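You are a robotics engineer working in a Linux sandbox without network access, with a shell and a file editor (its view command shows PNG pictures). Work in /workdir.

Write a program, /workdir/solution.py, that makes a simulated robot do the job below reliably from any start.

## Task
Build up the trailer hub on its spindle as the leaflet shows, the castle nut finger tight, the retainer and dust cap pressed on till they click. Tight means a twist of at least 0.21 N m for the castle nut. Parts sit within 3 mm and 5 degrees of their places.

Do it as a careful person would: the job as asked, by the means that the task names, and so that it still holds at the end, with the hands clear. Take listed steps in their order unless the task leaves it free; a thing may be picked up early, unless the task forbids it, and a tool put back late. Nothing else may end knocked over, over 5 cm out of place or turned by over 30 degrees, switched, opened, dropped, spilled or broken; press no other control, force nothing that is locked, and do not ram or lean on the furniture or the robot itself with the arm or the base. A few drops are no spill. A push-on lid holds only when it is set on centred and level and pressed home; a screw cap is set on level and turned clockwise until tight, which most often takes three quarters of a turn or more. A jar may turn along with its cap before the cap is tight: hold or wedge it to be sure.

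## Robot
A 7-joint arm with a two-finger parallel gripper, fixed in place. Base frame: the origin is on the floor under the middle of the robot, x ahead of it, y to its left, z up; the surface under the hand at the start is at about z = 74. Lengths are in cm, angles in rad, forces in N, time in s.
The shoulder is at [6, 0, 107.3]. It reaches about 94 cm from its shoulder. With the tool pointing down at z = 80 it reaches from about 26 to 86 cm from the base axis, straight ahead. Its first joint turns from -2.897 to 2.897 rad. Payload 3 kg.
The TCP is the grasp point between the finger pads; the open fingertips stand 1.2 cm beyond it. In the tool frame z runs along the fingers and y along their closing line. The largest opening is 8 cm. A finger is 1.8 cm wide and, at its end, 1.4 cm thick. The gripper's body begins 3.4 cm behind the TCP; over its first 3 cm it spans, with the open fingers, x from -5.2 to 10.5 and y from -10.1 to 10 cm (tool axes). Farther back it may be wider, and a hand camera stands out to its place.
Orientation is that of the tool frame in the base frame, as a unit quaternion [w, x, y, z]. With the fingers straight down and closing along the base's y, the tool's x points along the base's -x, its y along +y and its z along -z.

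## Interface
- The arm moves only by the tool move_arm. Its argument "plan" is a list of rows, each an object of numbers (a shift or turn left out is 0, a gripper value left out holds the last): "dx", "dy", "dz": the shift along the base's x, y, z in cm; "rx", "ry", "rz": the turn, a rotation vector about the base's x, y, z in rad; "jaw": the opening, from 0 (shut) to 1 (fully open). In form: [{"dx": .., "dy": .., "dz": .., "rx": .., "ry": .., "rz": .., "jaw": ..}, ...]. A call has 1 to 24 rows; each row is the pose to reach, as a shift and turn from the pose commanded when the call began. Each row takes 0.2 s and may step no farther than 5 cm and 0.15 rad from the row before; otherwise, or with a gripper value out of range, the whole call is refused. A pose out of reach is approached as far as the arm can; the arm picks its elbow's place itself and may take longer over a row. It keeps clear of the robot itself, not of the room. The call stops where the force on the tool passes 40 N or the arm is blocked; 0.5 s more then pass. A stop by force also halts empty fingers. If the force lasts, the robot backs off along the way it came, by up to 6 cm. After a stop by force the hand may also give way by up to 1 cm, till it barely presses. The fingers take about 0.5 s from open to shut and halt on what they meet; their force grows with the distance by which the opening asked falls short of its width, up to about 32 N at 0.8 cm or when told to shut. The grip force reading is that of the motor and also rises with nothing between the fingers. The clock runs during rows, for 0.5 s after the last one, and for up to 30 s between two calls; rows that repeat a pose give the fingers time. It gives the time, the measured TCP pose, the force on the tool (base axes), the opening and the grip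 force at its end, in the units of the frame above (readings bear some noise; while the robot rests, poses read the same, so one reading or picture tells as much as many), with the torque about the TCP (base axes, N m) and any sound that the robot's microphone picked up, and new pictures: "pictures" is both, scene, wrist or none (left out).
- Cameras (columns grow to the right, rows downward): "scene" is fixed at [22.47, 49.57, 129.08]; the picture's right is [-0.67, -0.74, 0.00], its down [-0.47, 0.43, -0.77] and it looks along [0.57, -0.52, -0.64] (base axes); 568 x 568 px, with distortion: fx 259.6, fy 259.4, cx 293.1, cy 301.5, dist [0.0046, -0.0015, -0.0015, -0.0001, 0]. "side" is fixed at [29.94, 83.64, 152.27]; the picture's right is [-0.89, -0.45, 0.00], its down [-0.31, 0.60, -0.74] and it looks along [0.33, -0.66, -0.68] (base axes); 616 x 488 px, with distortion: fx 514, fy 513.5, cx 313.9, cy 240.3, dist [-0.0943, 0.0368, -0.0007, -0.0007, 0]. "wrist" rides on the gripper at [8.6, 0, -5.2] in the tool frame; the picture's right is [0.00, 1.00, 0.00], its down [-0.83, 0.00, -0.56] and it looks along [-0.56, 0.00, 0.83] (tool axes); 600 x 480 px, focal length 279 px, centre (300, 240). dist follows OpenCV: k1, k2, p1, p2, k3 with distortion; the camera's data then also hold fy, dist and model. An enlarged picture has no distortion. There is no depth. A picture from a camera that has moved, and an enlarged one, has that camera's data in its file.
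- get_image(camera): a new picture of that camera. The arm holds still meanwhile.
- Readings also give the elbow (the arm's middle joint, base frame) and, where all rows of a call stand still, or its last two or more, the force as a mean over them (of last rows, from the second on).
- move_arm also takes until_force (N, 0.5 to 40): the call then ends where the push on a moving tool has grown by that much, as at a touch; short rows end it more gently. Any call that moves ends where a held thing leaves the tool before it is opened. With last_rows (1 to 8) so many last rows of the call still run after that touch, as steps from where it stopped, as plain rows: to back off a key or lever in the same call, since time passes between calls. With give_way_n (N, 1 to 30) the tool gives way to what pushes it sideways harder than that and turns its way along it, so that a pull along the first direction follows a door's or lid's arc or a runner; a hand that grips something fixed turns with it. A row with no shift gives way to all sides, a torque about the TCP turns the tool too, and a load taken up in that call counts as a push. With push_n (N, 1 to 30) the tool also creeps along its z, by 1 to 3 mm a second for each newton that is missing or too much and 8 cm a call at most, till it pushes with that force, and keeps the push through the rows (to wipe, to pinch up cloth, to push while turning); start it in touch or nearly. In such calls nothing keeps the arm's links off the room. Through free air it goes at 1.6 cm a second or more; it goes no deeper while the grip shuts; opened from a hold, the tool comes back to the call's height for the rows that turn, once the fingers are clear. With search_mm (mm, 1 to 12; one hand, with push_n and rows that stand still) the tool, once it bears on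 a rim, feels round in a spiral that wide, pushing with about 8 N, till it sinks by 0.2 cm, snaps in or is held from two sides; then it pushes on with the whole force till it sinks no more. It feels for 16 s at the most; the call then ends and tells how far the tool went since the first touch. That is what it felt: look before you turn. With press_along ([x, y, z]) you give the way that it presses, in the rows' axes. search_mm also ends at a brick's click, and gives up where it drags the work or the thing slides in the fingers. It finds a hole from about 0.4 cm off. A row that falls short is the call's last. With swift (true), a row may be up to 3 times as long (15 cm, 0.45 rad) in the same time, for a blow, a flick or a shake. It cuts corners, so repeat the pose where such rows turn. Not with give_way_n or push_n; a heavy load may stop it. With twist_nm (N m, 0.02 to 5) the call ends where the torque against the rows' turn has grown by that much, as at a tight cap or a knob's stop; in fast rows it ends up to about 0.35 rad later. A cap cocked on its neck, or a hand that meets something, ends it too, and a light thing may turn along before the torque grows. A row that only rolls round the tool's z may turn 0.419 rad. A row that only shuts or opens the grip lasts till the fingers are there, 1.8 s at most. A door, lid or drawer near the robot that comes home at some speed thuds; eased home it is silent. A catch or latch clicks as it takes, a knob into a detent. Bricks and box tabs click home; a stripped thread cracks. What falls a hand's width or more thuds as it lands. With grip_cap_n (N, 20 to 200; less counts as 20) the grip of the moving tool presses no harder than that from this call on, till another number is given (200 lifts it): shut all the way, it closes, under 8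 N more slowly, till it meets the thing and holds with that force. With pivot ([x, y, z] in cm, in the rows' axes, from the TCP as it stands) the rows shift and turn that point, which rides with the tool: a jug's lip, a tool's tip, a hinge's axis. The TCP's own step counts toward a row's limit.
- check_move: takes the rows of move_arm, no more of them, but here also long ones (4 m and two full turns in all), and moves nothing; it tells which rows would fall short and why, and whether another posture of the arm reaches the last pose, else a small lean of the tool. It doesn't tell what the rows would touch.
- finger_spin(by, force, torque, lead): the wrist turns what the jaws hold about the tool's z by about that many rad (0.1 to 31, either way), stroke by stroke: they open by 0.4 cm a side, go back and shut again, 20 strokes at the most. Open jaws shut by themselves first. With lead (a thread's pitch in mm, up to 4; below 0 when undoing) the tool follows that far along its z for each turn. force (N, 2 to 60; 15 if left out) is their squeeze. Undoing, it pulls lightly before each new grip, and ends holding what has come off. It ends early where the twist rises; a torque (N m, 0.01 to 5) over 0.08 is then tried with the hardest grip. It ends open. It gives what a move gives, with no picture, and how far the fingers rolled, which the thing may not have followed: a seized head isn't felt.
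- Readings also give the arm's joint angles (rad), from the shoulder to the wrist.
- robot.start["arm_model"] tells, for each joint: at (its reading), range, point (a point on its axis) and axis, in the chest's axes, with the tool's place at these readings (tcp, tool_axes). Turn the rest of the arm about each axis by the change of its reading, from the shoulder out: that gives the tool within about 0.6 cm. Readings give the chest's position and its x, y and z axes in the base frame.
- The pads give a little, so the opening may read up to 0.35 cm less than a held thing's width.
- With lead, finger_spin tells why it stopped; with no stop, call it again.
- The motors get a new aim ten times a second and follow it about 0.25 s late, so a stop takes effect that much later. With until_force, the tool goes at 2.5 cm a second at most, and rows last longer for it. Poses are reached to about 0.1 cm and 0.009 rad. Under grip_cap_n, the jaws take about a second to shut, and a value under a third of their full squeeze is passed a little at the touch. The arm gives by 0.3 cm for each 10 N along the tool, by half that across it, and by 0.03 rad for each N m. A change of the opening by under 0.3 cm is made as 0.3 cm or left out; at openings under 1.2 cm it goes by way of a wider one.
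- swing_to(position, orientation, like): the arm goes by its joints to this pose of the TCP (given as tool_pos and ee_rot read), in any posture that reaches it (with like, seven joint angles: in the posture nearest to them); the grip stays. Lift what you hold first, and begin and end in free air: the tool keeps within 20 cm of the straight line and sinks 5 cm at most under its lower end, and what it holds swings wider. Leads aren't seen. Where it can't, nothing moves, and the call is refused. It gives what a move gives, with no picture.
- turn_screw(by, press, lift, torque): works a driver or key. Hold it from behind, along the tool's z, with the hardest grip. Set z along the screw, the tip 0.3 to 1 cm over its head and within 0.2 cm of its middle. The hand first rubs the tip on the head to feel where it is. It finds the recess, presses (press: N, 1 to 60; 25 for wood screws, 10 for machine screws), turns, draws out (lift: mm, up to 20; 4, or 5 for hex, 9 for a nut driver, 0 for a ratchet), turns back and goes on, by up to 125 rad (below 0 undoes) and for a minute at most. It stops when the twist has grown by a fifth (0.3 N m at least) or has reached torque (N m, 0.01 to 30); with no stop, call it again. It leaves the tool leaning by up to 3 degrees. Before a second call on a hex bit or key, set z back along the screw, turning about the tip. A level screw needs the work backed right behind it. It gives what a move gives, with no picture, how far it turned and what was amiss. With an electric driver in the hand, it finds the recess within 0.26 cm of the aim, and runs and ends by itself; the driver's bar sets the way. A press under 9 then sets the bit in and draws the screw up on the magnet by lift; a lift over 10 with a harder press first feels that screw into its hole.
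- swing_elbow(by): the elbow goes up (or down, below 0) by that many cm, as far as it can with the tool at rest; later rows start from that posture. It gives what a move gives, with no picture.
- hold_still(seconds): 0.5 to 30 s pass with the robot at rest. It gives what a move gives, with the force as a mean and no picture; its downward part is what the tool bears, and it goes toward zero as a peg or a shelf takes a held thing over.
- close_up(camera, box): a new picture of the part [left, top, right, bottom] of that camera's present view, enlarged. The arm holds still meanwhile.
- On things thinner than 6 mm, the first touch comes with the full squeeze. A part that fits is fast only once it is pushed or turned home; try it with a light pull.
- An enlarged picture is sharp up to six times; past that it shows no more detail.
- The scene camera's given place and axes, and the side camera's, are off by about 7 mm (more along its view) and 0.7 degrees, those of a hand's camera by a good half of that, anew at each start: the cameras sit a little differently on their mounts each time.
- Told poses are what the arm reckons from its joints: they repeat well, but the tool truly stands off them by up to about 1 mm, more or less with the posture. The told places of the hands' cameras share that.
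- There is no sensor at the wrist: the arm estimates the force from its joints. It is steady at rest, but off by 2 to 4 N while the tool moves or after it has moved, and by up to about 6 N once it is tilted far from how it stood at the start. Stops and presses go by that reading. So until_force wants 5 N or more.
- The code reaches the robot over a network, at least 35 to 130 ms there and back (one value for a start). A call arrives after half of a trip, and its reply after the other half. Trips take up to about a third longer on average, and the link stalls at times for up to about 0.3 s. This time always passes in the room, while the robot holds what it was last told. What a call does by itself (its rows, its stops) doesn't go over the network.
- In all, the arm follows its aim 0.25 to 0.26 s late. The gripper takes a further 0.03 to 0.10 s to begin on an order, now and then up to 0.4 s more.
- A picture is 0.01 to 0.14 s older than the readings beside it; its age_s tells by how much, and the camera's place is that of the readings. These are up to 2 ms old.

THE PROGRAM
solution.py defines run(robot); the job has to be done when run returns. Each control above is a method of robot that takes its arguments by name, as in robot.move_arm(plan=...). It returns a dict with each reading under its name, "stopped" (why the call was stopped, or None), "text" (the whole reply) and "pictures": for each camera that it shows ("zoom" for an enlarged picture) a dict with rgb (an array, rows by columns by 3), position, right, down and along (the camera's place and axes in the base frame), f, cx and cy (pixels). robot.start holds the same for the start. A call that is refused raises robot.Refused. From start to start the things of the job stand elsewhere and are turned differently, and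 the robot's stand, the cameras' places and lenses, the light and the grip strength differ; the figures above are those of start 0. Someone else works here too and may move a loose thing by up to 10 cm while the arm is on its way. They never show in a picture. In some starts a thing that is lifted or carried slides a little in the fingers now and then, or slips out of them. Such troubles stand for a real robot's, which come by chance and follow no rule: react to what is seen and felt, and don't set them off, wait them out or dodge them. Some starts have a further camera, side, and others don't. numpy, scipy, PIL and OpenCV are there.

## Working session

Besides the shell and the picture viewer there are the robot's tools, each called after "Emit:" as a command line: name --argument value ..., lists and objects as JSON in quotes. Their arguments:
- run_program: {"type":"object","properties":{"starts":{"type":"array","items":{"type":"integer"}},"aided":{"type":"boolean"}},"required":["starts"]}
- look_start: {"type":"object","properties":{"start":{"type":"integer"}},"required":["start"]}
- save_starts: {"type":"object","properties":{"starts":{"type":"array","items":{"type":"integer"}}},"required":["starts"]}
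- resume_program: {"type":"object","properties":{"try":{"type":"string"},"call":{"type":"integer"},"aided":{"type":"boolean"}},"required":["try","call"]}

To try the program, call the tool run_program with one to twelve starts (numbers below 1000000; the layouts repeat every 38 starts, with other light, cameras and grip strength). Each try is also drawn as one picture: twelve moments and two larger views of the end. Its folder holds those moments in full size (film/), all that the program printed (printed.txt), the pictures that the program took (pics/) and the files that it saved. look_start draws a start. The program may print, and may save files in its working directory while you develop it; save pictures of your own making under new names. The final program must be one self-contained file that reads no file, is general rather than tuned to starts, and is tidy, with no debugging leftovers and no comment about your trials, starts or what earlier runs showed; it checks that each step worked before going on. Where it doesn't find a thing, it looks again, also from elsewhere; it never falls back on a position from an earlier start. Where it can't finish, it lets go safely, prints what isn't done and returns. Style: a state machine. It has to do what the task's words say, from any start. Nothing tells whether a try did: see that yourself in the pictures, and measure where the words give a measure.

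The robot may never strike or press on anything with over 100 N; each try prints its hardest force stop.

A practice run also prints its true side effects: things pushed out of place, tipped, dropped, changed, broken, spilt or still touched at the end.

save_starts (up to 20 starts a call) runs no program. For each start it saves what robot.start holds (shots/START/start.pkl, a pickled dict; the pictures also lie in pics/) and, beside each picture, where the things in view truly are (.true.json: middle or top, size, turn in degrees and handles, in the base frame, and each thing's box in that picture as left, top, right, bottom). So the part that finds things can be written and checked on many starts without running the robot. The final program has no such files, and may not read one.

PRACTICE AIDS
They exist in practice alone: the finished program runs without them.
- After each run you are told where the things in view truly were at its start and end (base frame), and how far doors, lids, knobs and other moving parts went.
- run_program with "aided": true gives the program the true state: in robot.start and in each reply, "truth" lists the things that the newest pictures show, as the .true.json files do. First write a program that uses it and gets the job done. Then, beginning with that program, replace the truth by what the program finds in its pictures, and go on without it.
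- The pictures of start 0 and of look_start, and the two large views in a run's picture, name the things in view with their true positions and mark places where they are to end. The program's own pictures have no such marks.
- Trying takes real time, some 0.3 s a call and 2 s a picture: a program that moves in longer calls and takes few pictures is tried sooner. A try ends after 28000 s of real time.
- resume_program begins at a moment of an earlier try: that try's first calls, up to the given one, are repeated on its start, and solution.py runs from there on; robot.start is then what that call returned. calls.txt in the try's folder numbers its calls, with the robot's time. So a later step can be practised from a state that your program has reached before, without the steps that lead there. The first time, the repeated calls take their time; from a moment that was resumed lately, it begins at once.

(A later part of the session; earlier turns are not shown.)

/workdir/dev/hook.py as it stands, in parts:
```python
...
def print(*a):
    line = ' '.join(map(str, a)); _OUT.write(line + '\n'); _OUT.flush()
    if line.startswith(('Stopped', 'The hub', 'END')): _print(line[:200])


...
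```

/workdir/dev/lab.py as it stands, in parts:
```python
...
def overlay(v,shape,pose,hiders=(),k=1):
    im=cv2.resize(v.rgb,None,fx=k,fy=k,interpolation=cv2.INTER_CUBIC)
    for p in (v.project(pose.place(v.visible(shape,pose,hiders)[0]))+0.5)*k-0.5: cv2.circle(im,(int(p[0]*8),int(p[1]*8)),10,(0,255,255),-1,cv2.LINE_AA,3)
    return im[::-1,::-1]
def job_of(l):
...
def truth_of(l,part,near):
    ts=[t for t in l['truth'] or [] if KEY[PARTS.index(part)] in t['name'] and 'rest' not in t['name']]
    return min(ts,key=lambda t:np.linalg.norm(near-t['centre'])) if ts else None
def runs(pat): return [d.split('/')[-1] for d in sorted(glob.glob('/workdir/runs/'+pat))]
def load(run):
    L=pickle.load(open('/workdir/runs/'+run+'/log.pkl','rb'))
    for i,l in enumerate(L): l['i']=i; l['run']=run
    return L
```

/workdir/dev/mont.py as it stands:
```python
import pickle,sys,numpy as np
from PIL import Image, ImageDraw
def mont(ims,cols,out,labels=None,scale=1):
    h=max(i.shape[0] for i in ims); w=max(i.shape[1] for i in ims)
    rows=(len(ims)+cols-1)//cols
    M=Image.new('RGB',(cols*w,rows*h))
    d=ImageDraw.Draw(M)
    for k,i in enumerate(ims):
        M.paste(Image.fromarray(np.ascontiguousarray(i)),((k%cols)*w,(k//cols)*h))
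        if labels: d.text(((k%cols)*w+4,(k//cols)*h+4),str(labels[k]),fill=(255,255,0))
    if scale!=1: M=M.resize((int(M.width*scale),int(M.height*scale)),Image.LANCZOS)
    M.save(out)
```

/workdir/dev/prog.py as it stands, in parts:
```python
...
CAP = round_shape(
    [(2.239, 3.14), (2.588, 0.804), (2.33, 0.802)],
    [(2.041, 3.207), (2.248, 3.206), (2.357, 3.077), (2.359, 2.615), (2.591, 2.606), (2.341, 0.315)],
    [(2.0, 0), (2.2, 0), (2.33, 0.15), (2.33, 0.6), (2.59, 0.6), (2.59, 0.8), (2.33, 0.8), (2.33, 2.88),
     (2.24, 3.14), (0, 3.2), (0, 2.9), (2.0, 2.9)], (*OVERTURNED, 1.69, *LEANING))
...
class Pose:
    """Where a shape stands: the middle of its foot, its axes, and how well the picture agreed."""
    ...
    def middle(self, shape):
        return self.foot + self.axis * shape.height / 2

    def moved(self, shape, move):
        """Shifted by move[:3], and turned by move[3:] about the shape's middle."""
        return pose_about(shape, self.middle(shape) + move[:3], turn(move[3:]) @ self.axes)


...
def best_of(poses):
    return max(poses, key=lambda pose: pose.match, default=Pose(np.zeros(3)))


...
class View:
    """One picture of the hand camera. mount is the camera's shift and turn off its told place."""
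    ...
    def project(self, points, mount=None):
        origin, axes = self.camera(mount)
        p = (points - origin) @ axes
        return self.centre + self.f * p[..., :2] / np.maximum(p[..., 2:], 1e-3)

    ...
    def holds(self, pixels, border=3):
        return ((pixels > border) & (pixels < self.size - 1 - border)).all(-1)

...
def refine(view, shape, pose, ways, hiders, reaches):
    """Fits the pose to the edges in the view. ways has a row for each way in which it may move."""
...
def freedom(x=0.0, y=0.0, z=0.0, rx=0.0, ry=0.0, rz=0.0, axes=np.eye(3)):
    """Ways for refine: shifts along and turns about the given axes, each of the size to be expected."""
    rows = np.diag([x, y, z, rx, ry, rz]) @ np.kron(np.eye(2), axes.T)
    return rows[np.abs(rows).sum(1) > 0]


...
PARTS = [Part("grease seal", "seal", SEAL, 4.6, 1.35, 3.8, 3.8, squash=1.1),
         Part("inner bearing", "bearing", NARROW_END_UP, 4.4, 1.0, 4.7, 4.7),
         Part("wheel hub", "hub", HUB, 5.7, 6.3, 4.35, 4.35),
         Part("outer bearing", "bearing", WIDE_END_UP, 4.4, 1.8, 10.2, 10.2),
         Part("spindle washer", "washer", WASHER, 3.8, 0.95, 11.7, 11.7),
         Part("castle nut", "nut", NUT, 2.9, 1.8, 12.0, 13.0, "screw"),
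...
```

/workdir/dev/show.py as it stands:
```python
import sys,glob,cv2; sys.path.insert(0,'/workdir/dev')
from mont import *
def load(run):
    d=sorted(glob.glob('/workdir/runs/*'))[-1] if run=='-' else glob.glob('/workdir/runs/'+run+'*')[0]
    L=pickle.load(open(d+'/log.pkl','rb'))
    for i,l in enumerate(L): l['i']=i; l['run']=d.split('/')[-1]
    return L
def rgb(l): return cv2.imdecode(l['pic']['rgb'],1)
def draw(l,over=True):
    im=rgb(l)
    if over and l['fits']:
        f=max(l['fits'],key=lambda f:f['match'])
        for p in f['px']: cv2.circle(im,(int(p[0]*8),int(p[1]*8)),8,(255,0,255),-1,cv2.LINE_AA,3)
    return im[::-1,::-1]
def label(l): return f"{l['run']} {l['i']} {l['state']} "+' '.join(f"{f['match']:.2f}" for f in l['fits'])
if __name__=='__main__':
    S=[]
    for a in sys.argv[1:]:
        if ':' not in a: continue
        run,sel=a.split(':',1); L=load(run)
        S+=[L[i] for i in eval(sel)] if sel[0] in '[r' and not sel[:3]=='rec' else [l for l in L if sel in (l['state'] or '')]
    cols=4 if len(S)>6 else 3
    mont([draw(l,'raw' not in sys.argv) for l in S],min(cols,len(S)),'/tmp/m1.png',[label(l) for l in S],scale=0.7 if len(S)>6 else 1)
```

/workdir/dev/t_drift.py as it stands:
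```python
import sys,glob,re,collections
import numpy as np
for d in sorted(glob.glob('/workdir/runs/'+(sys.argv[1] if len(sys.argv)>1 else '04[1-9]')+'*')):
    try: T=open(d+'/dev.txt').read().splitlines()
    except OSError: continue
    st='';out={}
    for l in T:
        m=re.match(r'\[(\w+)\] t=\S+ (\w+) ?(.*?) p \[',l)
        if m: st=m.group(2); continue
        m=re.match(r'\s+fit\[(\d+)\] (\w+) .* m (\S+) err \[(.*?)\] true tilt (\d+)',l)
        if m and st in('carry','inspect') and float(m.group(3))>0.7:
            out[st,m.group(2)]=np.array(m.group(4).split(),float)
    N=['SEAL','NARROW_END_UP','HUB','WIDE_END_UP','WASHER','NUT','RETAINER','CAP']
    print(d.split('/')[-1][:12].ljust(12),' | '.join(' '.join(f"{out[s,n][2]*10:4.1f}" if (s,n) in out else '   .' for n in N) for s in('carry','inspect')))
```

```bash
cd /workdir && python dev/t_drift.py 045; cat > /tmp/a.py <<'EOF'
import sys; sys.path.insert(0,'/workdir/dev')
from lab import *
L=load('045_start47')
for l in L[8:]:
    if l['state'].startswith(('insp','carry')) or l['pic']['f']<280: print(l['i'],l['state'],l['p'],l['joints'])
EOF
python /tmp/a.py; tail -22 runs/045_start47/dev.txt | cut -c1-150
```

```text
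045_start47  -1.2 -0.7 -1.0 -0.6 -3.0    .    .    . |  1.0  0.7 -0.6 -0.6 -3.7    .    .    .
9 survey grease seal [39.17, 30.03, 109.98] {'time': 34.4, 'joint angles': [1.124, -0.347, -0.354, 2.34, -0.138, 1.131, 0.853], 'elbow': [7.09, -4.4, 139.6], "joints allow a turn about the tool's z of": [1.222, -5.236]}
20 carry grease seal [63.21, 29.98, 92.15] {'time': 60.4, 'joint angles': [1.098, 0.581, -0.695, 1.806, 0.454, 0.923, -0.291], 'elbow': [21.0, 17.7, 130.18], "joints allow a turn about the tool's z of": [2.618, -3.665]}
21 inspect grease seal [63.12, 30.02, 94.1] {'time': 71.8, 'joint angles': [1.122, 0.553, -0.726, 1.803, 0.44, 0.955, -0.274], 'elbow': [20.39, 17.3, 130.9], "joints allow a turn about the tool's z of": [2.618, -3.665]}
22 survey grease seal [39.18, 30.02, 109.99] {'time': 74.5, 'joint angles': [1.482, -0.421, -0.674, 2.334, -0.284, 1.161, 0.97], 'elbow': [10.49, -7.51, 138.8], "joints allow a turn about the tool's z of": [1.222, -5.236]}
25 carry inner bearing [63.17, 29.95, 92.06] {'time': 92.5, 'joint angles': [1.096, 0.576, -0.691, 1.815, 0.456, 0.915, -0.286], 'elbow': [21.01, 17.72, 130.29], "joints allow a turn about the tool's z of": [2.618, -3.665]}
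26 inspect inner bearing [63.12, 29.93, 94.11] {'time': 103.7, 'joint angles': [1.093, 0.538, -0.689, 1.808, 0.417, 0.946, -0.257], 'elbow': [20.6, 16.79, 131.19], "joints allow a turn about the tool's z of": [2.618, -3.665]}
27 survey inner bearing [39.18, 30.03, 109.97] {'time': 106.3, 'joint angles': [1.461, -0.417, -0.658, 2.335, -0.272, 1.155, 0.96], 'elbow': [10.3, -7.29, 138.81], "joints allow a turn about the tool's z of": [1.222, -5.236]}
30 carry wheel hub [63.13, 29.92, 96.5] {'time': 129.6, 'joint angles': [1.087, 0.496, -0.688, 1.794, 0.368, 0.984, -0.223], 'elbow': [20.2, 15.9, 132.09], "joints allow a turn about the tool's z of": [2.618, -3.665]}
31 inspect wheel hub [63.17, 29.88, 94.12] {'time': 145.2, 'joint angles': [1.056, 0.524, -0.646, 1.81, 0.379, 0.935, -0.23], 'elbow': [20.91, 16.31, 131.39], "joints allow a turn about the tool's z of": [2.618, -3.665]}
32 survey wheel hub [39.14, 30.03, 110.0] {'time': 148.8, 'joint angles': [1.395, -0.396, -0.599, 2.335, -0.239, 1.152, 0.937], 'elbow': [9.5, -6.58, 139.1], "joints allow a turn about the tool's z of": [1.222, -5.236]}
35 carry outer bearing [63.13, 29.98, 92.04] {'time': 165.8, 'joint angles': [1.176, 0.62, -0.787, 1.81, 0.529, 0.937, -0.326], 'elbow': [20.3, 19.11, 129.7], "joints allow a turn about the tool's z of": [2.618, -3.665]}
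36 inspect outer bearing [63.13, 29.94, 94.1] {'time': 173.9, 'joint angles': [1.178, 0.583, -0.796, 1.799, 0.504, 0.972, -0.318], 'elbow': [20.0, 18.21, 130.5], "joints allow a turn about the tool's z of": [2.618, -3.665]}
37 survey outer bearing [39.16, 30.02, 109.99] {'time': 176.5, 'joint angles': [1.592, -0.468, -0.766, 2.334, -0.347, 1.173, 1.019], 'elbow': [11.9, -8.8, 138.21], "joints allow a turn about the tool's z of": [1.222, -5.236]}
40 carry spindle washer [63.17, 29.9, 92.07] {'time': 196.5, 'joint angles': [2.742, -0.784, -2.094, 1.787, -0.785, 1.047, 0.466], 'elbow': [32.01, -3.2, 126.81], "joints allow a turn about the tool's z of": [1.571, -4.189]}
41 inspect spindle washer [63.12, 30.01, 94.08] {'time': 204.2, 'joint angles': [2.702, -0.798, -2.023, 1.773, -0.805, 1.105, 0.478], 'elbow': [31.92, -3.98, 126.8], "joints allow a turn about the tool's z of": [1.571, -4.189]}
    fit[34] WIDE_END_UP [53.93 14.96 73.89] tilt 0.0 m 0.93 err [ 0.03 -0.14 -0.16] true tilt 180
[103] t=162.5 carry outer bearing p [53.92 14.95 77.72] op 4.29 held [-0.03 -0.    1.78] [ 0.  0. -1.]
    fit[35] WIDE_END_UP [63.2  29.98 90.29] tilt 0.5 m 0.92 err [ 0.09 -0.11 -0.06] true tilt 180
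[106] t=165.8 put_on outer bearing p [63.13 29.98 92.04] op 4.29 held [-0.06 -0.02  1.75] [ 0.  0. -1.]
      108 move_arm {'until_force': 6} p [63.12, 29.92, 87.78] F [-0.6, 0.8, 0.8] op 4.29 {"row 9: touch; the commanded pose now lies on the row's line
[108] t=170.9 release outer bearing p [63.12 29.92 87.78] op 4.29 held [-0.06 -0.02  1.75] [ 0.  0. -1.]
[109] t=171.8 inspect outer bearing p [63.12 29.93 87.76] op 6.7
    fit[36] WIDE_END_UP [63.14 30.   84.19] tilt 0.6 m 0.93 err [ 0.15 -0.09 -0.06] true tilt 179
[112] t=173.9 survey outer bearing p [63.13 29.94 94.1 ] op 6.7
[114] t=176.5 choose outer bearing p [ 39.16  30.02 109.99] op 6.7
[114] t=176.5 approach spindle washer p [ 39.16  30.02 109.99] op 6.7
    fit[38] WASHER [51.05  4.93 75.55] tilt 0.0 m 0.76 err [-0.15  0.03  0.  ] true tilt 0
    grasp roll -0.40 tilt -0.00 shift [0.  0.  0.8] cost 0.1 direct True
[118] t=182.9 grip spindle washer p [51.18  5.01 83.51] op 5.81
    fit[39] WASHER [51.06  4.89 75.4 ] tilt 0.0 m 0.96 err [-0.14 -0.01 -0.15] true tilt 0
[124] t=192.5 carry spindle washer p [51.04  4.91 78.39] op 3.7 held [0.01 0.   0.98] [ 0.  0. -1.]
    fit[40] WASHER [63.19 29.91 91.05] tilt 0.2 m 0.96 err [-0.01 -0.09 -0.3 ] true tilt 0
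[127] t=196.5 put_on spindle washer p [63.17 29.9  92.07] op 3.7 held [-0.02 -0.    1.02] [-0. -0. -1.]
[129] t=201.1 release spindle washer p [63.11 29.91 87.79] op 3.7 held [-0.02 -0.    1.02] [-0. -0. -1.]
[130] t=202.1 inspect spindle washer p [63.12 29.92 87.66] op 6.11
    fit[41] WASHER [63.04 29.95 85.38] tilt 1.7 m 0.83 err [ 0.14 -0.06 -0.37] true tilt 1
END t 204.2 calls 133 pictures 42 cpu 30
```

View /workdir/runs/044_start49/film.png

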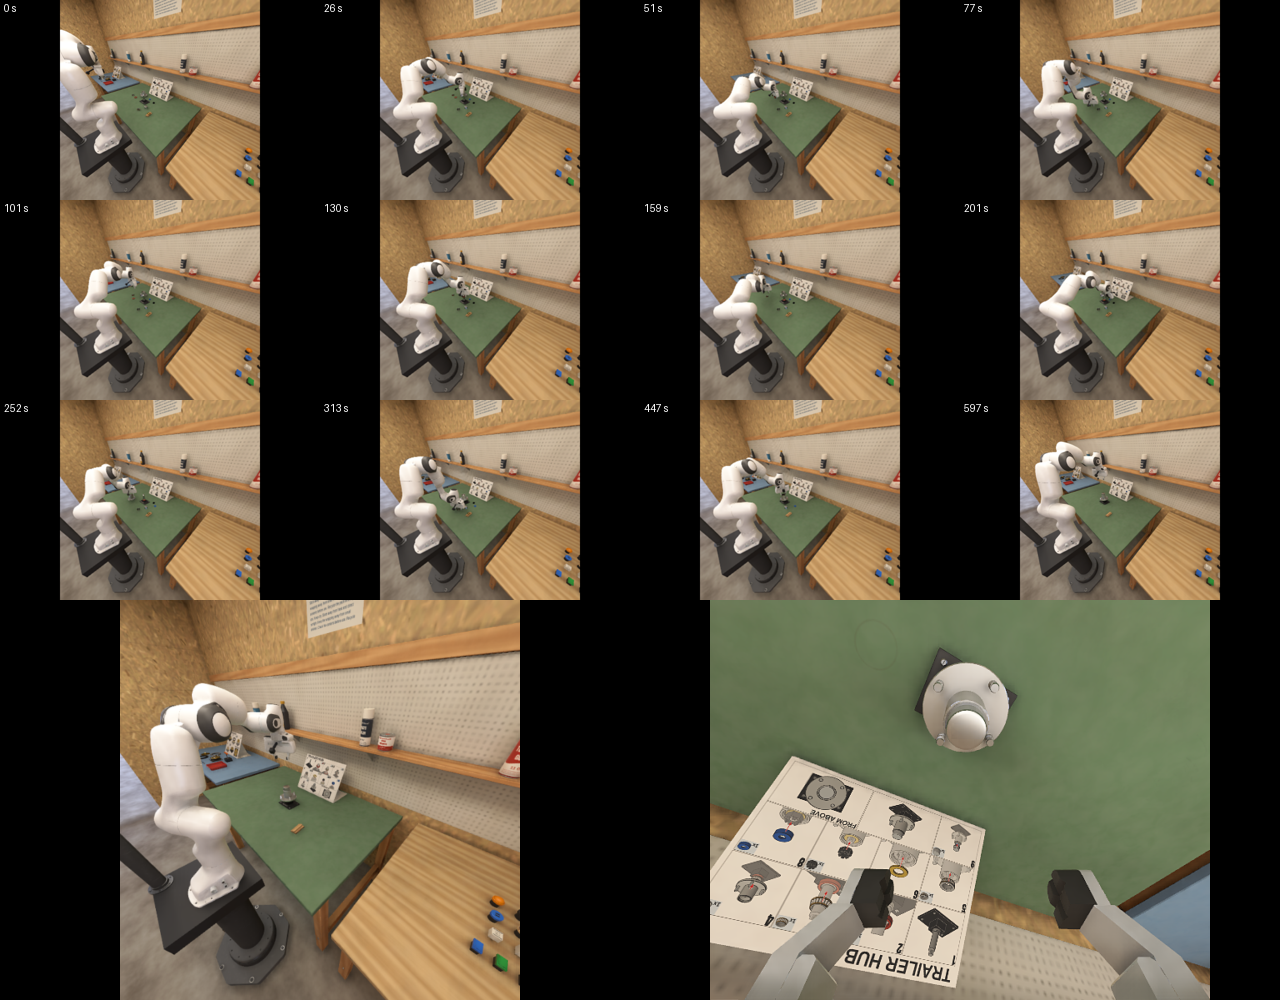

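```bash
cd /workdir && sed -n '22,62p' runs/044_start49/dev.txt | cut -c1-210
```

```text
[29] t=38.7 choose grease seal p [ 61.01  30.09 109.96] op 7.99
[29] t=38.7 approach grease seal p [ 61.01  30.09 109.96] op 7.99
    fit[19] SEAL [60.45 51.71 73.99] tilt 0.0 m 0.90 err [-0.05  0.11  0.04] true tilt 0
    grasp roll -0.79 tilt -0.00 shift [0.  0.  0.9] cost 0.2 direct True
[33] t=44.2 grip grease seal p [60.37 51.63 82.4 ] op 6.61
    fit[20] SEAL [60.44 51.71 73.94] tilt 0.0 m 0.94 err [-0.06  0.11 -0.01] true tilt 0
[39] t=53.3 carry grease seal p [60.42 51.7  77.24] op 3.56 held [-0.   -0.    1.36] [ 0.  0. -1.]
    fit[21] SEAL [62.92 30.04 90.16] tilt 27.1 m 0.24 err [  2.6  -21.47  16.16] true tilt 0
    fit[22] SEAL [63.   30.48 91.02] tilt 19.0 m 0.22 err [  2.48 -20.97  17.05] true tilt 0
    fit[23] SEAL [63.57 29.79 96.68] tilt 4.0 m 0.27 err [  3.04 -21.79  22.73] true tilt 0
[47] t=67.5 recover grease seal p [62.99 30.13 98.14] op 3.56 held [-0.   -0.    1.36] [ 0.  0. -1.]
[47] t=67.5 set_down grease seal p [62.99 30.13 98.14] op 3.56 held [-0.   -0.    1.36] [ 0.  0. -1.]
      50 move_arm {'until_force': 6.0} p [43.82, 34.2, 75.26] F [-0.4, -0.3, 1.2] op 3.56 {"row 15: touch; the commanded pose now lies on the row's line, as far
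[52] t=79.3 survey grease seal p [43.86 34.2  78.26] op 6.88
    fit[25] SEAL [60.38 51.68 74.01] tilt 0.0 m 0.86 err [-0.12  0.08  0.06] true tilt 0
[56] t=83.1 choose grease seal p [ 39.    30.1  109.98] op 6.88
[56] t=83.1 approach grease seal p [ 39.    30.1  109.98] op 6.88
    fit[26] SEAL [60.43 51.69 73.99] tilt 0.0 m 0.91 err [-0.07  0.09  0.04] true tilt 0
    grasp roll -0.79 tilt -0.00 shift [0.  0.  0.9] cost 0.2 direct True
[60] t=89.4 grip grease seal p [60.44 51.73 82.31] op 6.57
    fit[27] SEAL [60.41 51.7  73.96] tilt 0.0 m 0.93 err [-0.09  0.1   0.01] true tilt 0
[66] t=97.8 carry grease seal p [60.44 51.74 77.28] op 3.53 held [0.03 0.   1.37] [-0. -0. -1.]
      67 move_arm {} p [60.5, 51.69, 92.13] F [-0.1, -0.5, 0.1] op 3.46 {'row 5: the held thing left the tool', 'heard': 'thud'}
   !! Interrupted stopped in row 5: the held thing left the tool; the commanded pose is now the measured one
[67] t=99.5 recover grease seal p [60.5  51.69 92.13] op 3.46 held [0.03 0.   1.37] [-0. -0. -1.]
[69] t=101.3 survey grease seal p [60.48 51.68 93.13] op 6.86
    fit[29] SEAL [55.92 51.01 74.01] tilt 0.0 m 0.86 err [-0.18  0.11 -0.04] true tilt 180
[72] t=103.9 choose grease seal p [ 38.92  30.09 109.95] op 6.86
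[72] t=103.9 approach grease seal p [ 38.92  30.09 109.95] op 6.86
    fit[30] SEAL [55.98 51.   74.  ] tilt 0.0 m 0.86 err [-0.12  0.1  -0.05] true tilt 180
    grasp roll -0.26 tilt -0.00 shift [0.  0.  0.9] cost 0.1 direct True
[76] t=110.4 grip grease seal p [55.9 51.  82.4] op 6.55
    fit[31] SEAL [55.99 50.98 73.99] tilt 0.0 m 0.96 err [-0.11  0.08 -0.06] true tilt 180
[82] t=119.0 carry grease seal p [56.01 50.95 77.33] op 3.53 held [0.04 0.   1.34] [ 0. -0. -1.]
    fit[32] SEAL [63.03 30.14 90.66] tilt 0.4 m 0.91 err [ 0.03  0.13 -0.09] true tilt 180
[85] t=122.6 put_on grease seal p [63.01 30.1  92.1 ] op 3.53 held [-0.03  0.02  1.44] [ 0.01 -0.   -1.  ]
[88] t=131.0 release grease seal p [62.99 30.13 84.09] op 4.46 held [-0.03  0.02  1.44] [ 0.01 -0.   -1.  ]
[89] t=132.0 inspect grease seal p [63.   30.12 84.09] op 6.88
    fit[33] SEAL [62.94 30.06 77.89] tilt 0.3 m 0.81 
[92] t=134.6 survey grease seal p [62.95 30.08 94.14] op 6.88
[94] t=137.3 choose grease seal p [ 38.97  30.09 109.95] op 6.88
```

```bash
cd /workdir && python dev/show.py "044_start49:[20,27,31,32,33]" "044_start48:[21]" raw
```

```text
(no output)
```

View /tmp/m1.png

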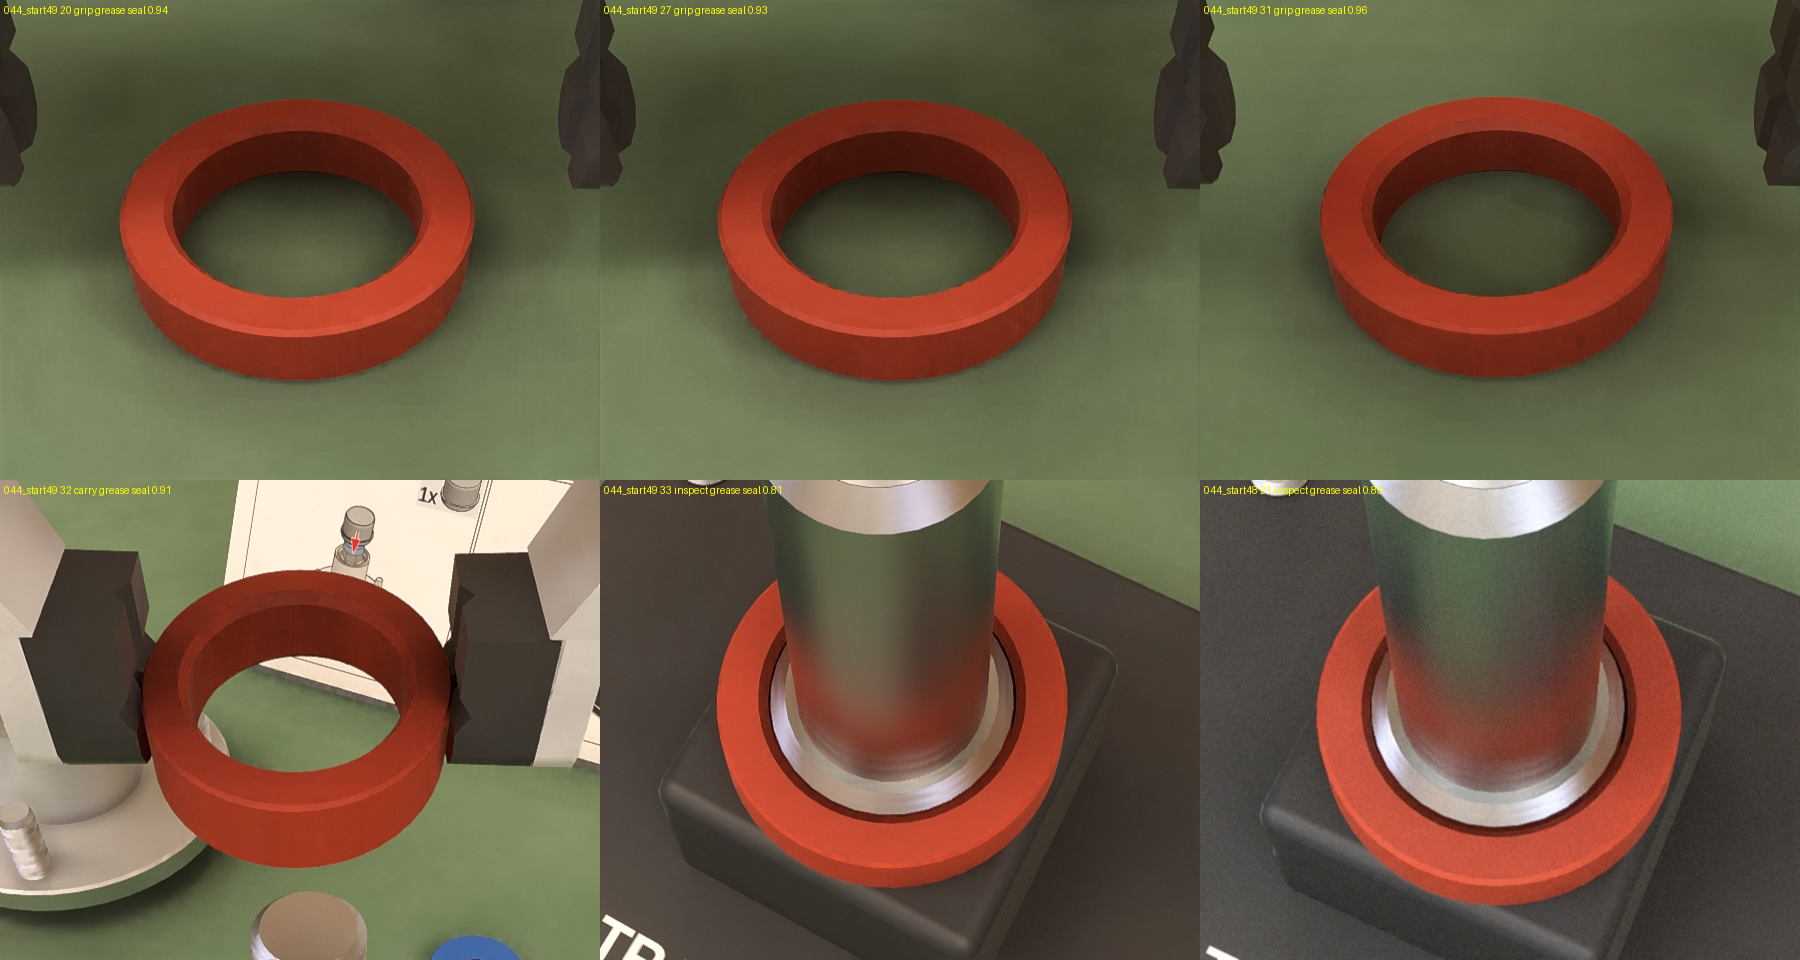

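```bash
cd /workdir && awk '/carry dust cap/{f=1} f' runs/042_start43/dev.txt | cut -c1-170 | awk '!/fit\[/ || / m 0\.[5-9]| m 1/' | sed -n '1,75p'
```

```text
[348] t=672.3 carry dust cap p [48.39 18.91 78.3 ] op 4.67 held [-0.05 -0.    2.38] [ 0.  0. -1.]
    fit[90] CAP [63.02 19.89 90.13] tilt 1.4 m 0.94 err [-0.1  -0.07 -0.07] true tilt 2
[351] t=675.7 put_on dust cap p [63.   19.94 92.48] op 4.67 held [ 0.01 -0.05  2.35] [-0.    0.02 -1.  ]
      353 move_arm {'until_force': 6} p [62.98, 19.84, 88.49] F [-0.3, 0.4, -0.2] op 4.64 {"row 15: touch; the commanded pose now lies on the row's line, as far
[353] t=681.3 press dust cap p [62.98 19.84 88.49] op 4.64 held [ 0.01 -0.05  2.35] [-0.    0.02 -1.  ]
      354 move_arm {'push_n': 10, 'give_way_n': 3} p [62.89, 19.89, 88.18] F [-3.2, -0.8, 9.0] op 4.64 {}
      355 move_arm {'push_n': 20, 'give_way_n': 3} p [62.88, 19.87, 88.14] F [-0.8, -0.1, 19.3] op 4.64 {}
      356 move_arm {'push_n': 30, 'give_way_n': 3} p [62.87, 19.88, 88.07] F [-0.1, -0.3, 28.5] op 4.64 {'heard': 'snap'}
      358 move_arm {} p [62.55, 19.77, 90.97] F [1.7, -2.0, -1.4] op 7.05 {'heard': 'pop, pop'}
[358] t=690.2 inspect dust cap p [62.55 19.77 90.97] op 7.05
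[368] t=704.5 survey dust cap p [62.96 19.88 94.12] op 7.05
    fallen[101] CAP [81.07 -8.63 76.57] tilt 94.2 m 0.20 err [ 41.01 -31.01 -32.94] true tilt 1
    fallen[102] CAP [81.02 48.67 76.53] tilt 92.8 m 0.23 err [ 40.99  28.87 -32.95] true tilt 1
    fallen[103] CAP [80.9   7.54 74.71] tilt 20.6 m 0.20 err [ 42.36 -13.58 -33.19] true tilt 1
    fallen[108] CAP [83.72 29.54 74.69] tilt 18.4 m 0.14 err [ 22.96   8.   -33.09] true tilt 1
    fallen[109] CAP [86.37 18.01 76.75] tilt 98.3 m 0.17 err [ 23.79  -3.11 -32.78] true tilt 1
    fallen[110] CAP [62.14 17.01 76.83] tilt 103.4 m 0.80 err [  0.39  -5.46 -32.84] true tilt 1
[384] t=724.1 choose dust cap p [ 60.96  19.91 109.97] op 7.05
[384] t=724.1 approach dust cap p [ 60.96  19.91 109.97] op 7.05
    fallen[111] CAP [58.22 13.47 77.11] tilt 96.3 m 0.50 err [10.11 15.06  0.14] true tilt 120
    grasp roll 1.07 tilt 0.58 shift [-0.19 -0.78  0.  ] cost 42.8 direct False
[388] t=754.7 survey dust cap p [61.15 14.9  83.47] op 6.76
    fallen[116] CAP [70.63 28.46 76.79] tilt 97.2 m 0.95 err [-0.13 -0.16  0.09] true tilt 97
[395] t=769.6 choose dust cap p [ 38.95  19.88 110.07] op 6.76
[395] t=769.6 approach dust cap p [ 38.95  19.88 110.07] op 6.76
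    fallen[117] CAP [70.79 28.54 76.64] tilt 96.5 m 0.88 err [ 0.03 -0.08 -0.04] true tilt 97
    grasp roll -3.01 tilt 0.42 shift [0. 0. 0.] cost 26.5 direct False
[400] t=785.5 grip dust cap p [69.22 27.64 83.64] op 6.76
    fit[118] CAP [70.81 28.54 76.6 ] tilt 96.9 m 0.92 err [ 0.05 -0.08 -0.09] true tilt 97
[406] t=800.1 set_down dust cap p [69.45 27.81 78.45] op 5.08 held [ 1.4  0.  -0.8] [-0.86 -0.    0.51]
      409 move_arm {} p [64.61, 37.72, 92.08] F [2.7, -1.2, 0.0] op 0.0 {'row 5: the held thing left the tool', 'heard': 'thud'}
   !! Interrupted stopped in row 5: the held thing left the tool; the commanded pose is now the measured one
[409] t=807.9 recover dust cap p [64.61 37.72 92.08] op 0.0 held [ 1.4  0.  -0.8] [-0.86 -0.    0.51]
[411] t=809.9 survey dust cap p [64.65 37.71 93.09] op 6.99
    fallen[123] CAP [48.86 53.78 77.22] tilt 180.0 m 0.92 
[417] t=813.1 choose dust cap p [ 38.92  19.94 109.99] op 6.99
[417] t=813.1 approach dust cap p [ 38.92  19.94 109.99] op 6.99
    fallen[124] CAP [48.81 53.85 77.21] tilt 180.0 m 0.91 
    grasp roll 0.00 tilt 0.50 shift [0. 0. 0.] cost 24.2 direct False
[421] t=824.8 grip dust cap p [48.89 53.77 82.62] op 6.7
    fit[125] CAP [48.82 53.84 77.19] tilt 180.0 m 0.94 
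[427] t=838.6 set_down dust cap p [48.8  53.82 77.56] op 4.64 held [-0.81  0.   -1.45] [ 0.48 -0.    0.88]
      431 move_arm {'until_force': 6.0} p [38.41, 44.77, 76.55] F [-0.8, -0.5, 1.7] op 4.64 {"row 14: touch; the commanded pose now lies on the row's line, as far
[433] t=851.4 survey dust cap p [39.89 46.77 78.15] op 7.02
    fallen[130] CAP [38.98 46.22 76.81] tilt 95.5 m 0.44 err [ 0.03 -0.23  0.16] true tilt 97
    fallen[131] CAP [81.43 27.61 74.71] tilt 20.9 m 0.26 err [ 43.9  -17.5   -0.29] true tilt 97
    fallen[132] CAP [80.83 -8.44 76.59] tilt 94.5 m 0.22 err [ 41.78 -54.82  -0.04] true tilt 97
    fallen[137] CAP [84.75 31.14 76.65] tilt 95.6 m 0.23 err [ 47.01 -15.51  -0.01] true tilt 97
    fallen[138] CAP [62.09 17.03 76.83] tilt 103.4 m 0.77 err [ 23.22 -29.43  -0.05] true tilt 97
[449] t=871.7 choose dust cap p [ 60.99  19.91 109.96] op 7.02
[449] t=871.7 approach dust cap p [ 60.99  19.91 109.96] op 7.02
    fallen[139] CAP [63.03 17.28 74.76] tilt 21.2 m 0.50 err [ 24.93 -27.24  -0.25] true tilt 97
    grasp roll 1.05 tilt 0.58 shift [-0.2  -0.77  0.  ] cost 42.9 direct False
[453] t=892.0 survey dust cap p [61.09 14.9  83.45] op 6.73
    fallen[144] CAP [39.19 46.1  76.69] tilt 96.9 m 0.52 err [ 0.13 -0.26 -0.  ] true tilt 97
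    fallen[145] CAP [81.37 27.61 74.74] tilt 21.0 m 0.25 err [ 43.85 -17.51  -0.27] true tilt 97
    fallen[146] CAP [80.98 -7.51 76.52] tilt 93.4 m 0.21 err [ 41.94 -53.9   -0.07] true tilt 97
    fallen[151] CAP [84.75 31.12 76.64] tilt 95.6 m 0.23 err [ 47.   -15.53  -0.02] true tilt 97
    fallen[152] CAP [62.08 17.01 76.83] tilt 103.3 m 0.77 err [ 23.21 -29.44  -0.04] true tilt 97
[469] t=920.9 choose dust cap p [ 60.95  19.9  110.01] op 6.73
[469] t=920.9 approach dust cap p [ 60.95  19.9  110.01] op 6.73
    fallen[153] CAP [62.47 17.58 74.73] tilt 18.5 m 0.52 err [ 24.59 -27.06  -0.26] true tilt 97
    grasp roll 1.05 tilt 0.58 shift [-0.2  -0.77  0.  ] cost 42.7 direct False
[473] t=941.4 survey dust cap p [61.09 14.87 83.44] op 6.73
    fallen[158] CAP [39.3  46.18 76.66] tilt 97.9 m 0.45 err [ 0.22 -0.17 -0.06] true tilt 97
    fallen[159] CAP [81.44 27.65 74.75] tilt 20.8 m 0.26 err [ 43.91 -17.48  -0.26] true tilt 97
    fallen[160] CAP [80.9  -7.53 76.6 ] tilt 94.4 m 0.21 err [ 41.87 -53.92  -0.02] true tilt 97
    fallen[165] CAP [84.4  31.07 76.62] tilt 95.5 m 0.21 err [ 46.66 -15.58  -0.03] true tilt 97
    fallen[166] CAP [62.01 17.1  77.34] tilt 103.6 m 0.67 err [ 23.16 -29.36   0.46] true tilt 97
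[489] t=970.3 choose dust cap p [ 60.96  19.91 109.98] op 6.73
[489] t=970.3 approach dust cap p [ 60.96  19.91 109.98] op 6.73
    fallen[167] CAP [61.06 16.83 75.23] tilt 18.4 m 0.52 err [ 23.2  -27.83   0.25] true tilt 97
    grasp roll 0.80 tilt 0.58 shift [-0.39 -0.7   0.  ] cost 42.1 direct False
[493] t=988.5 survey dust cap p [60.88 15.04 83.98] op 6.73
    fallen[172] CAP [38.98 46.21 76.79] tilt 95.6 m 0.42 err [ 0.04 -0.24  0.14] true tilt 97
```

```bash
cd /workdir && python dev/show.py "042_start43:[90,91,92,110,111,130,138,139,144,116,117,118]"
```

```text
(no output)
```

View /tmp/m1.png

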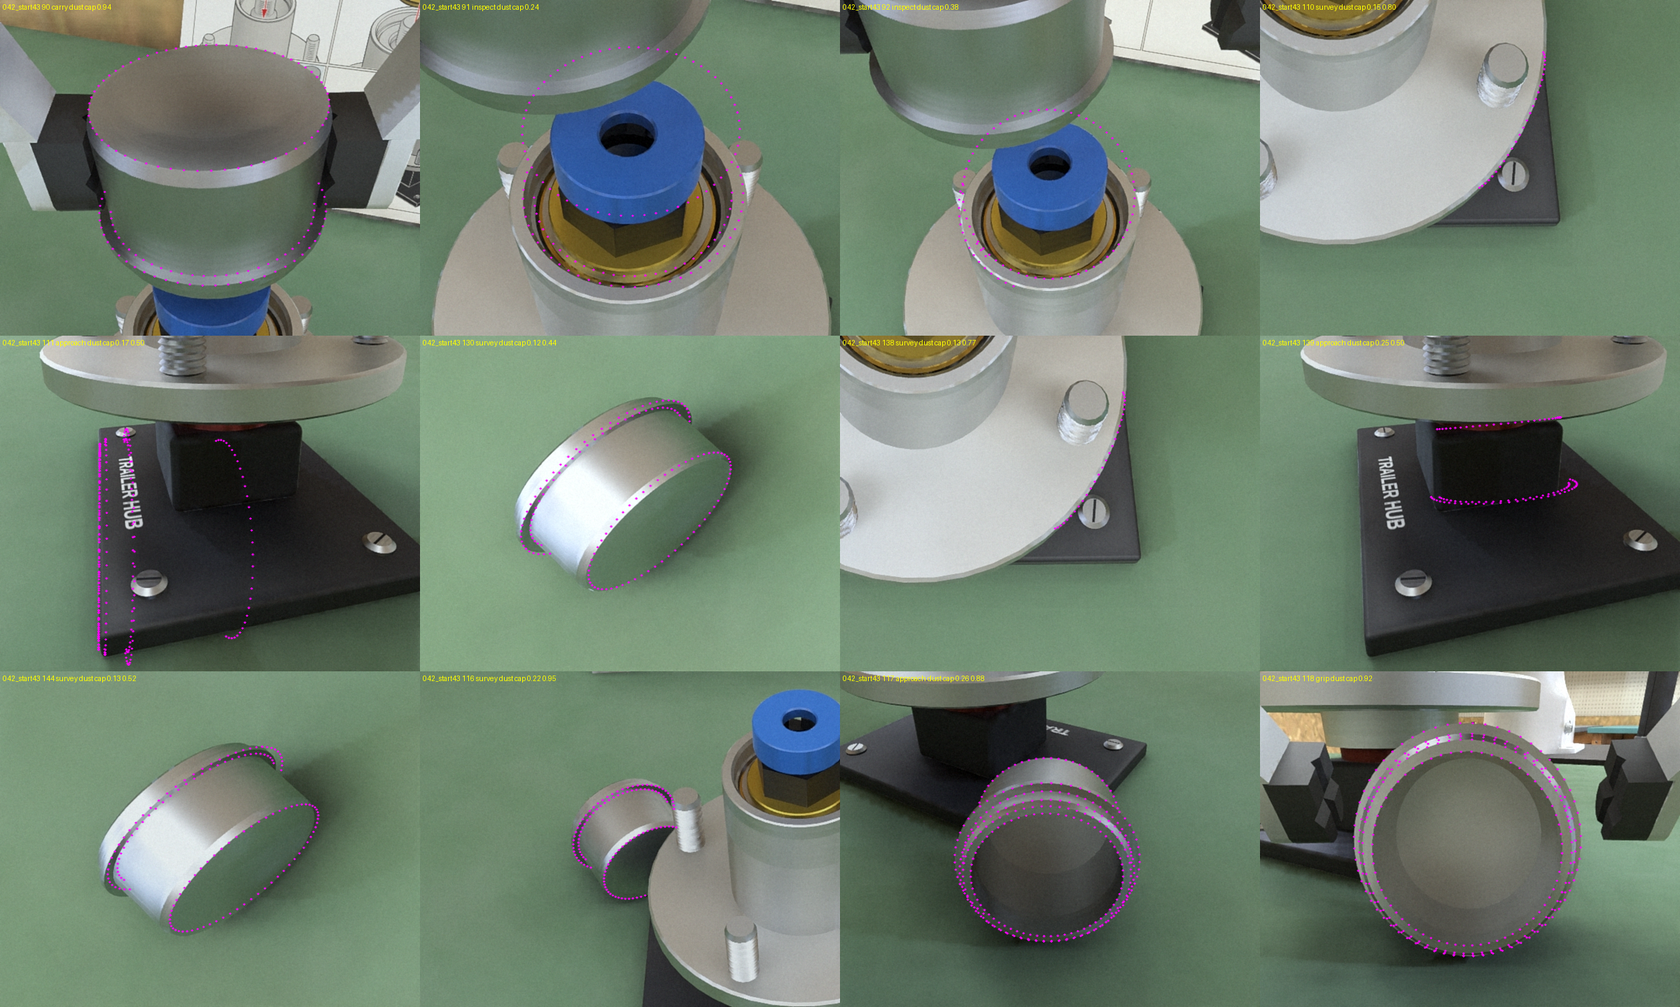

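```bash
cd /workdir && cat > /tmp/a.py <<'EOF'
import sys; sys.path.insert(0,'/workdir/dev')
from lab import *
L=load('042_start43'); ims=[]
rng=np.random.default_rng(0)
for i in (130,144,158):
    j,v=job_of(L[i]); f=max(L[i]['fits'],key=lambda f:f['match']); p0=Pose(f['foot'],f['axes'])
    R=[]
    for k in range(60):
        p=p0.moved(CAP,np.r_[rng.normal(0,.12,3),rng.normal(0,.05,3)])
        R.append(refine(v,CAP,p,freedom(.3,.3,.3,.05,.05,.05),(),(6,4,3,2.5,2,2)))
    b=best_of(R); print(i,np.sort([r.match for r in R])[::-1][:12],b.middle(CAP),np.degrees(b.tilt),b.axis,p0.middle(CAP),p0.axis,truth_of(L[i],PARTS[7],b.foot))
    ims.append(overlay(v,CAP,b,k=2)[150:810,200:1000])
mont(ims,3,'/tmp/m1.png',['']*3,scale=0.8)
EOF
python /tmp/a.py
```

```text
130 [0.99 0.99 0.98 0.98 0.98 0.97 0.97 0.96 0.5  0.47 0.46 0.46] [38.09 44.9  76.57] 96.9618298867687 [-0.57 -0.81 -0.12] [38.13 44.87 76.66] [-0.53 -0.84 -0.1 ] {'name': 'dust cap', 'centre': [38.1, 45.1, 76.5], 'size': [5.2, 5.2, 3.3], 'yaw': 132.0, 'tilt': 97, 'foot_top_z': [72.8, 80.2]}
144 [0.99 0.99 0.98 0.98 0.98 0.96 0.96 0.96 0.63 0.47 0.46 0.44] [38.1  44.88 76.56] 96.9413877126424 [-0.57 -0.81 -0.12] [38.23 44.84 76.5 ] [-0.6  -0.79 -0.12] {'name': 'dust cap', 'centre': [38.1, 45.1, 76.5], 'size': [5.2, 5.2, 3.3], 'yaw': 132.0, 'tilt': 97, 'foot_top_z': [72.8, 80.2]}
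158 [0.99 0.99 0.98 0.97 0.97 0.97 0.97 0.96 0.57 0.55 0.55 0.54] [38.11 44.92 76.58] 96.93805769135463 [-0.57 -0.81 -0.12] [38.32 44.93 76.44] [-0.61 -0.78 -0.14] {'name': 'dust cap', 'centre': [38.1, 45.1, 76.5], 'size': [5.2, 5.2, 3.3], 'yaw': 132.0, 'tilt': 97, 'foot_top_z': [72.8, 80.2]}
```

View /tmp/m1.png

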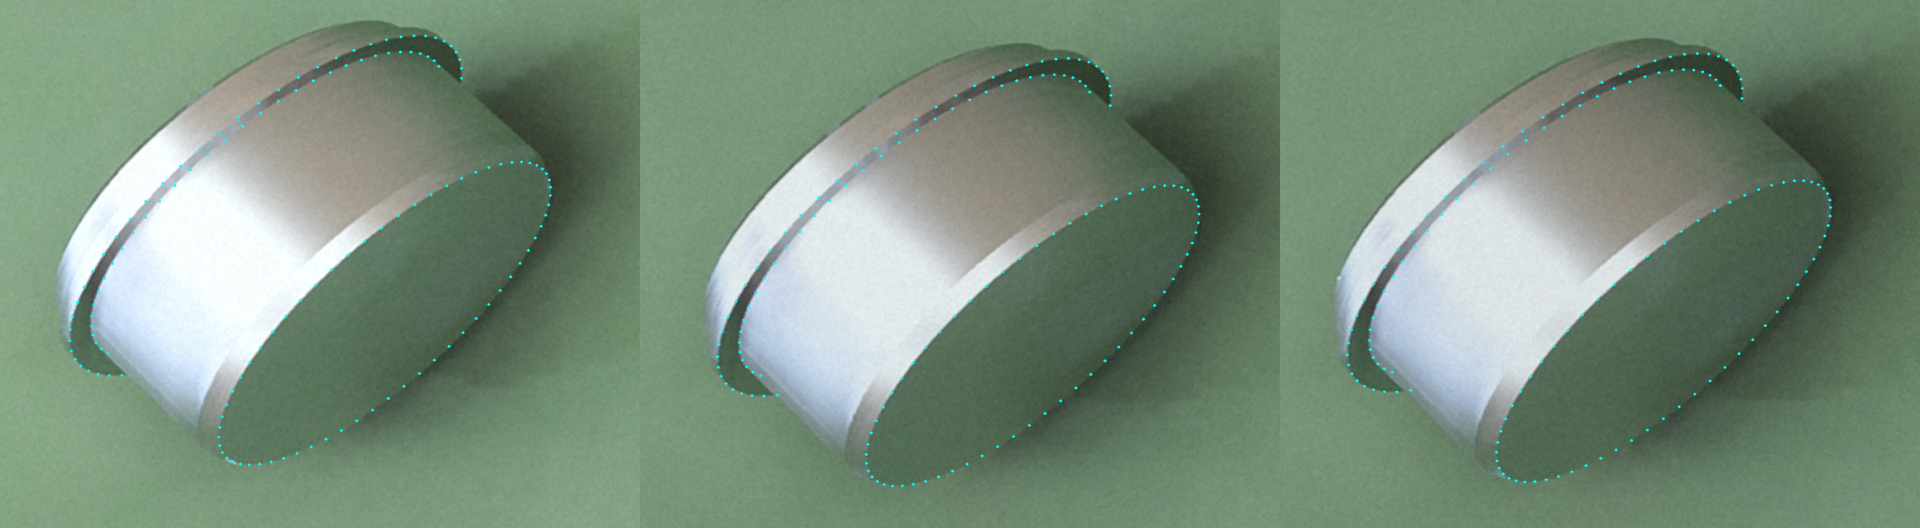

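```bash
cd /workdir && cat dev/t_sets.py dev/t_stat.py; cat > /tmp/a.py <<'EOF'
import sys; sys.path.insert(0,'/workdir/dev')
from lab import *
import collections
C=collections.Counter()
for r in runs('0*'):
    try: L=load(r)
    except Exception: continue
    for l in L:
        if l['pic']['f']<300 or not l.get('truth'): continue
        for t in l['truth']:
            if 'rest' in t['name'] or 'leaf' in t['name']: continue
            if t['centre'][2]<80 and 8<t.get('tilt',0) and not('bearing' in t['name'] and t['tilt']>172):
                if 'mount' not in l and not l.get('fits'): continue
                try: v=View(dict(l['pic'],rgb=np.zeros((480,600,3),np.uint8)),l['mount'] if 'mount' in l else l['fits'][0]['mount'])
                except Exception: continue
                if v.holds(v.project(np.array(t['centre'])),120): C[r,t['name'],round(t['tilt'],-1)]+=1
for k,n in C.items(): print(k,n)
EOF
python /tmp/a.py
```

```text
from lab import *
out=[]
def add(l,shape,pose,label,fitted): out.append((l['run'],l['i'],[k for k,v in vars(prog).items() if v is shape][0],pose.foot,pose.axes,pose.match,label,fitted))
for r in sys.argv[2:]:
    for l in load(r):
        st=(l['state'] or '-').split()[0]
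        if not l['fits'] or st in('find_spindle','calibrate'): continue
        f=max(l['fits'],key=lambda f:f['match']); sh=getattr(prog,f['shape'])
        if f['match']<0.55: continue
        j,v=job_of(l); p=[p for p in PARTS if p.shape is sh][0]; pose=Pose(f['foot'],f['axes']); n=len(j.fitted)
        if st in('survey','approach','grip'):
            pose=j.fit_resting(v,p,pose.middle(sh),0.3,[0.0]) if pose.tilt<0.01 else refine(v,sh,pose,freedom(.3,.3,.2,.05,.05,.05),j.hiders(),(4,3,2,2))
            add(l,sh,pose,'T '+st,n)
            if st!='grip' and l['i']%3==0:
                for q in PARTS:
                    if q.look!=p.look and q is not WHEEL_HUB and (l['i']//3+PARTS.index(q))%3==0:
                        add(l,q.shape,j.fit_resting(v,q,pose.middle(sh),1.2,[0.0,*q.shape.tilts]),'F loose '+p.look,n)
        elif st=='inspect':
            add(l,sh,j.fit_seated(p),'T inspect',n)
            if p in j.todo and len(j.todo)>1:
                j.todo.remove(p); q=j.todo[0]; add(l,q.shape,j.fit_seated(q),'F seated',n+1); add(l,q.shape,j.fit_hanging(q),'F hang',n+1)
        elif st in('carry','put_on') and sh is not CAP: pose.match=f['match']; add(l,sh,pose,'T held',n)
pickle.dump(out,open(sys.argv[1],'wb'))
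from lab import *
S=pickle.load(open('/tmp/s1.pkl','rb'))+pickle.load(open('/tmp/s2.pkl','rb')); R={}
for r,i,name,foot,axes,match,label,n in S: R.setdefault(label if label[0]=='T' else label[:7],[]).append((round(match,2),name[:6]+label[7:]*(label[0]=='F')))
for k,x in sorted(R.items()):
    x=sorted(x,reverse=k[0]=='F'); print(k,len(x),' '.join(f'{a}:{b}' for a,b in x[:7]),'med',x[len(x)//2][0])
('019_start8', 'nut retainer', 180) 3
('038_start0', 'nut retainer', 180) 6
('038_start0', 'nut retainer', 90) 6
('039_start0', 'castle nut', 90) 6
('039_start0', 'castle nut', 180) 6
('039_start0', 'dust cap', 100) 6
('039_start0', 'dust cap', 180) 6
('042_start40', 'wheel hub', 120) 9
('042_start43', 'nut retainer', 180) 4
('042_start43', 'nut retainer', 90) 4
('042_start43', 'dust cap', 100) 26
('042_start43', 'dust cap', 180) 4
('044_start49', 'grease seal', 180) 3
```

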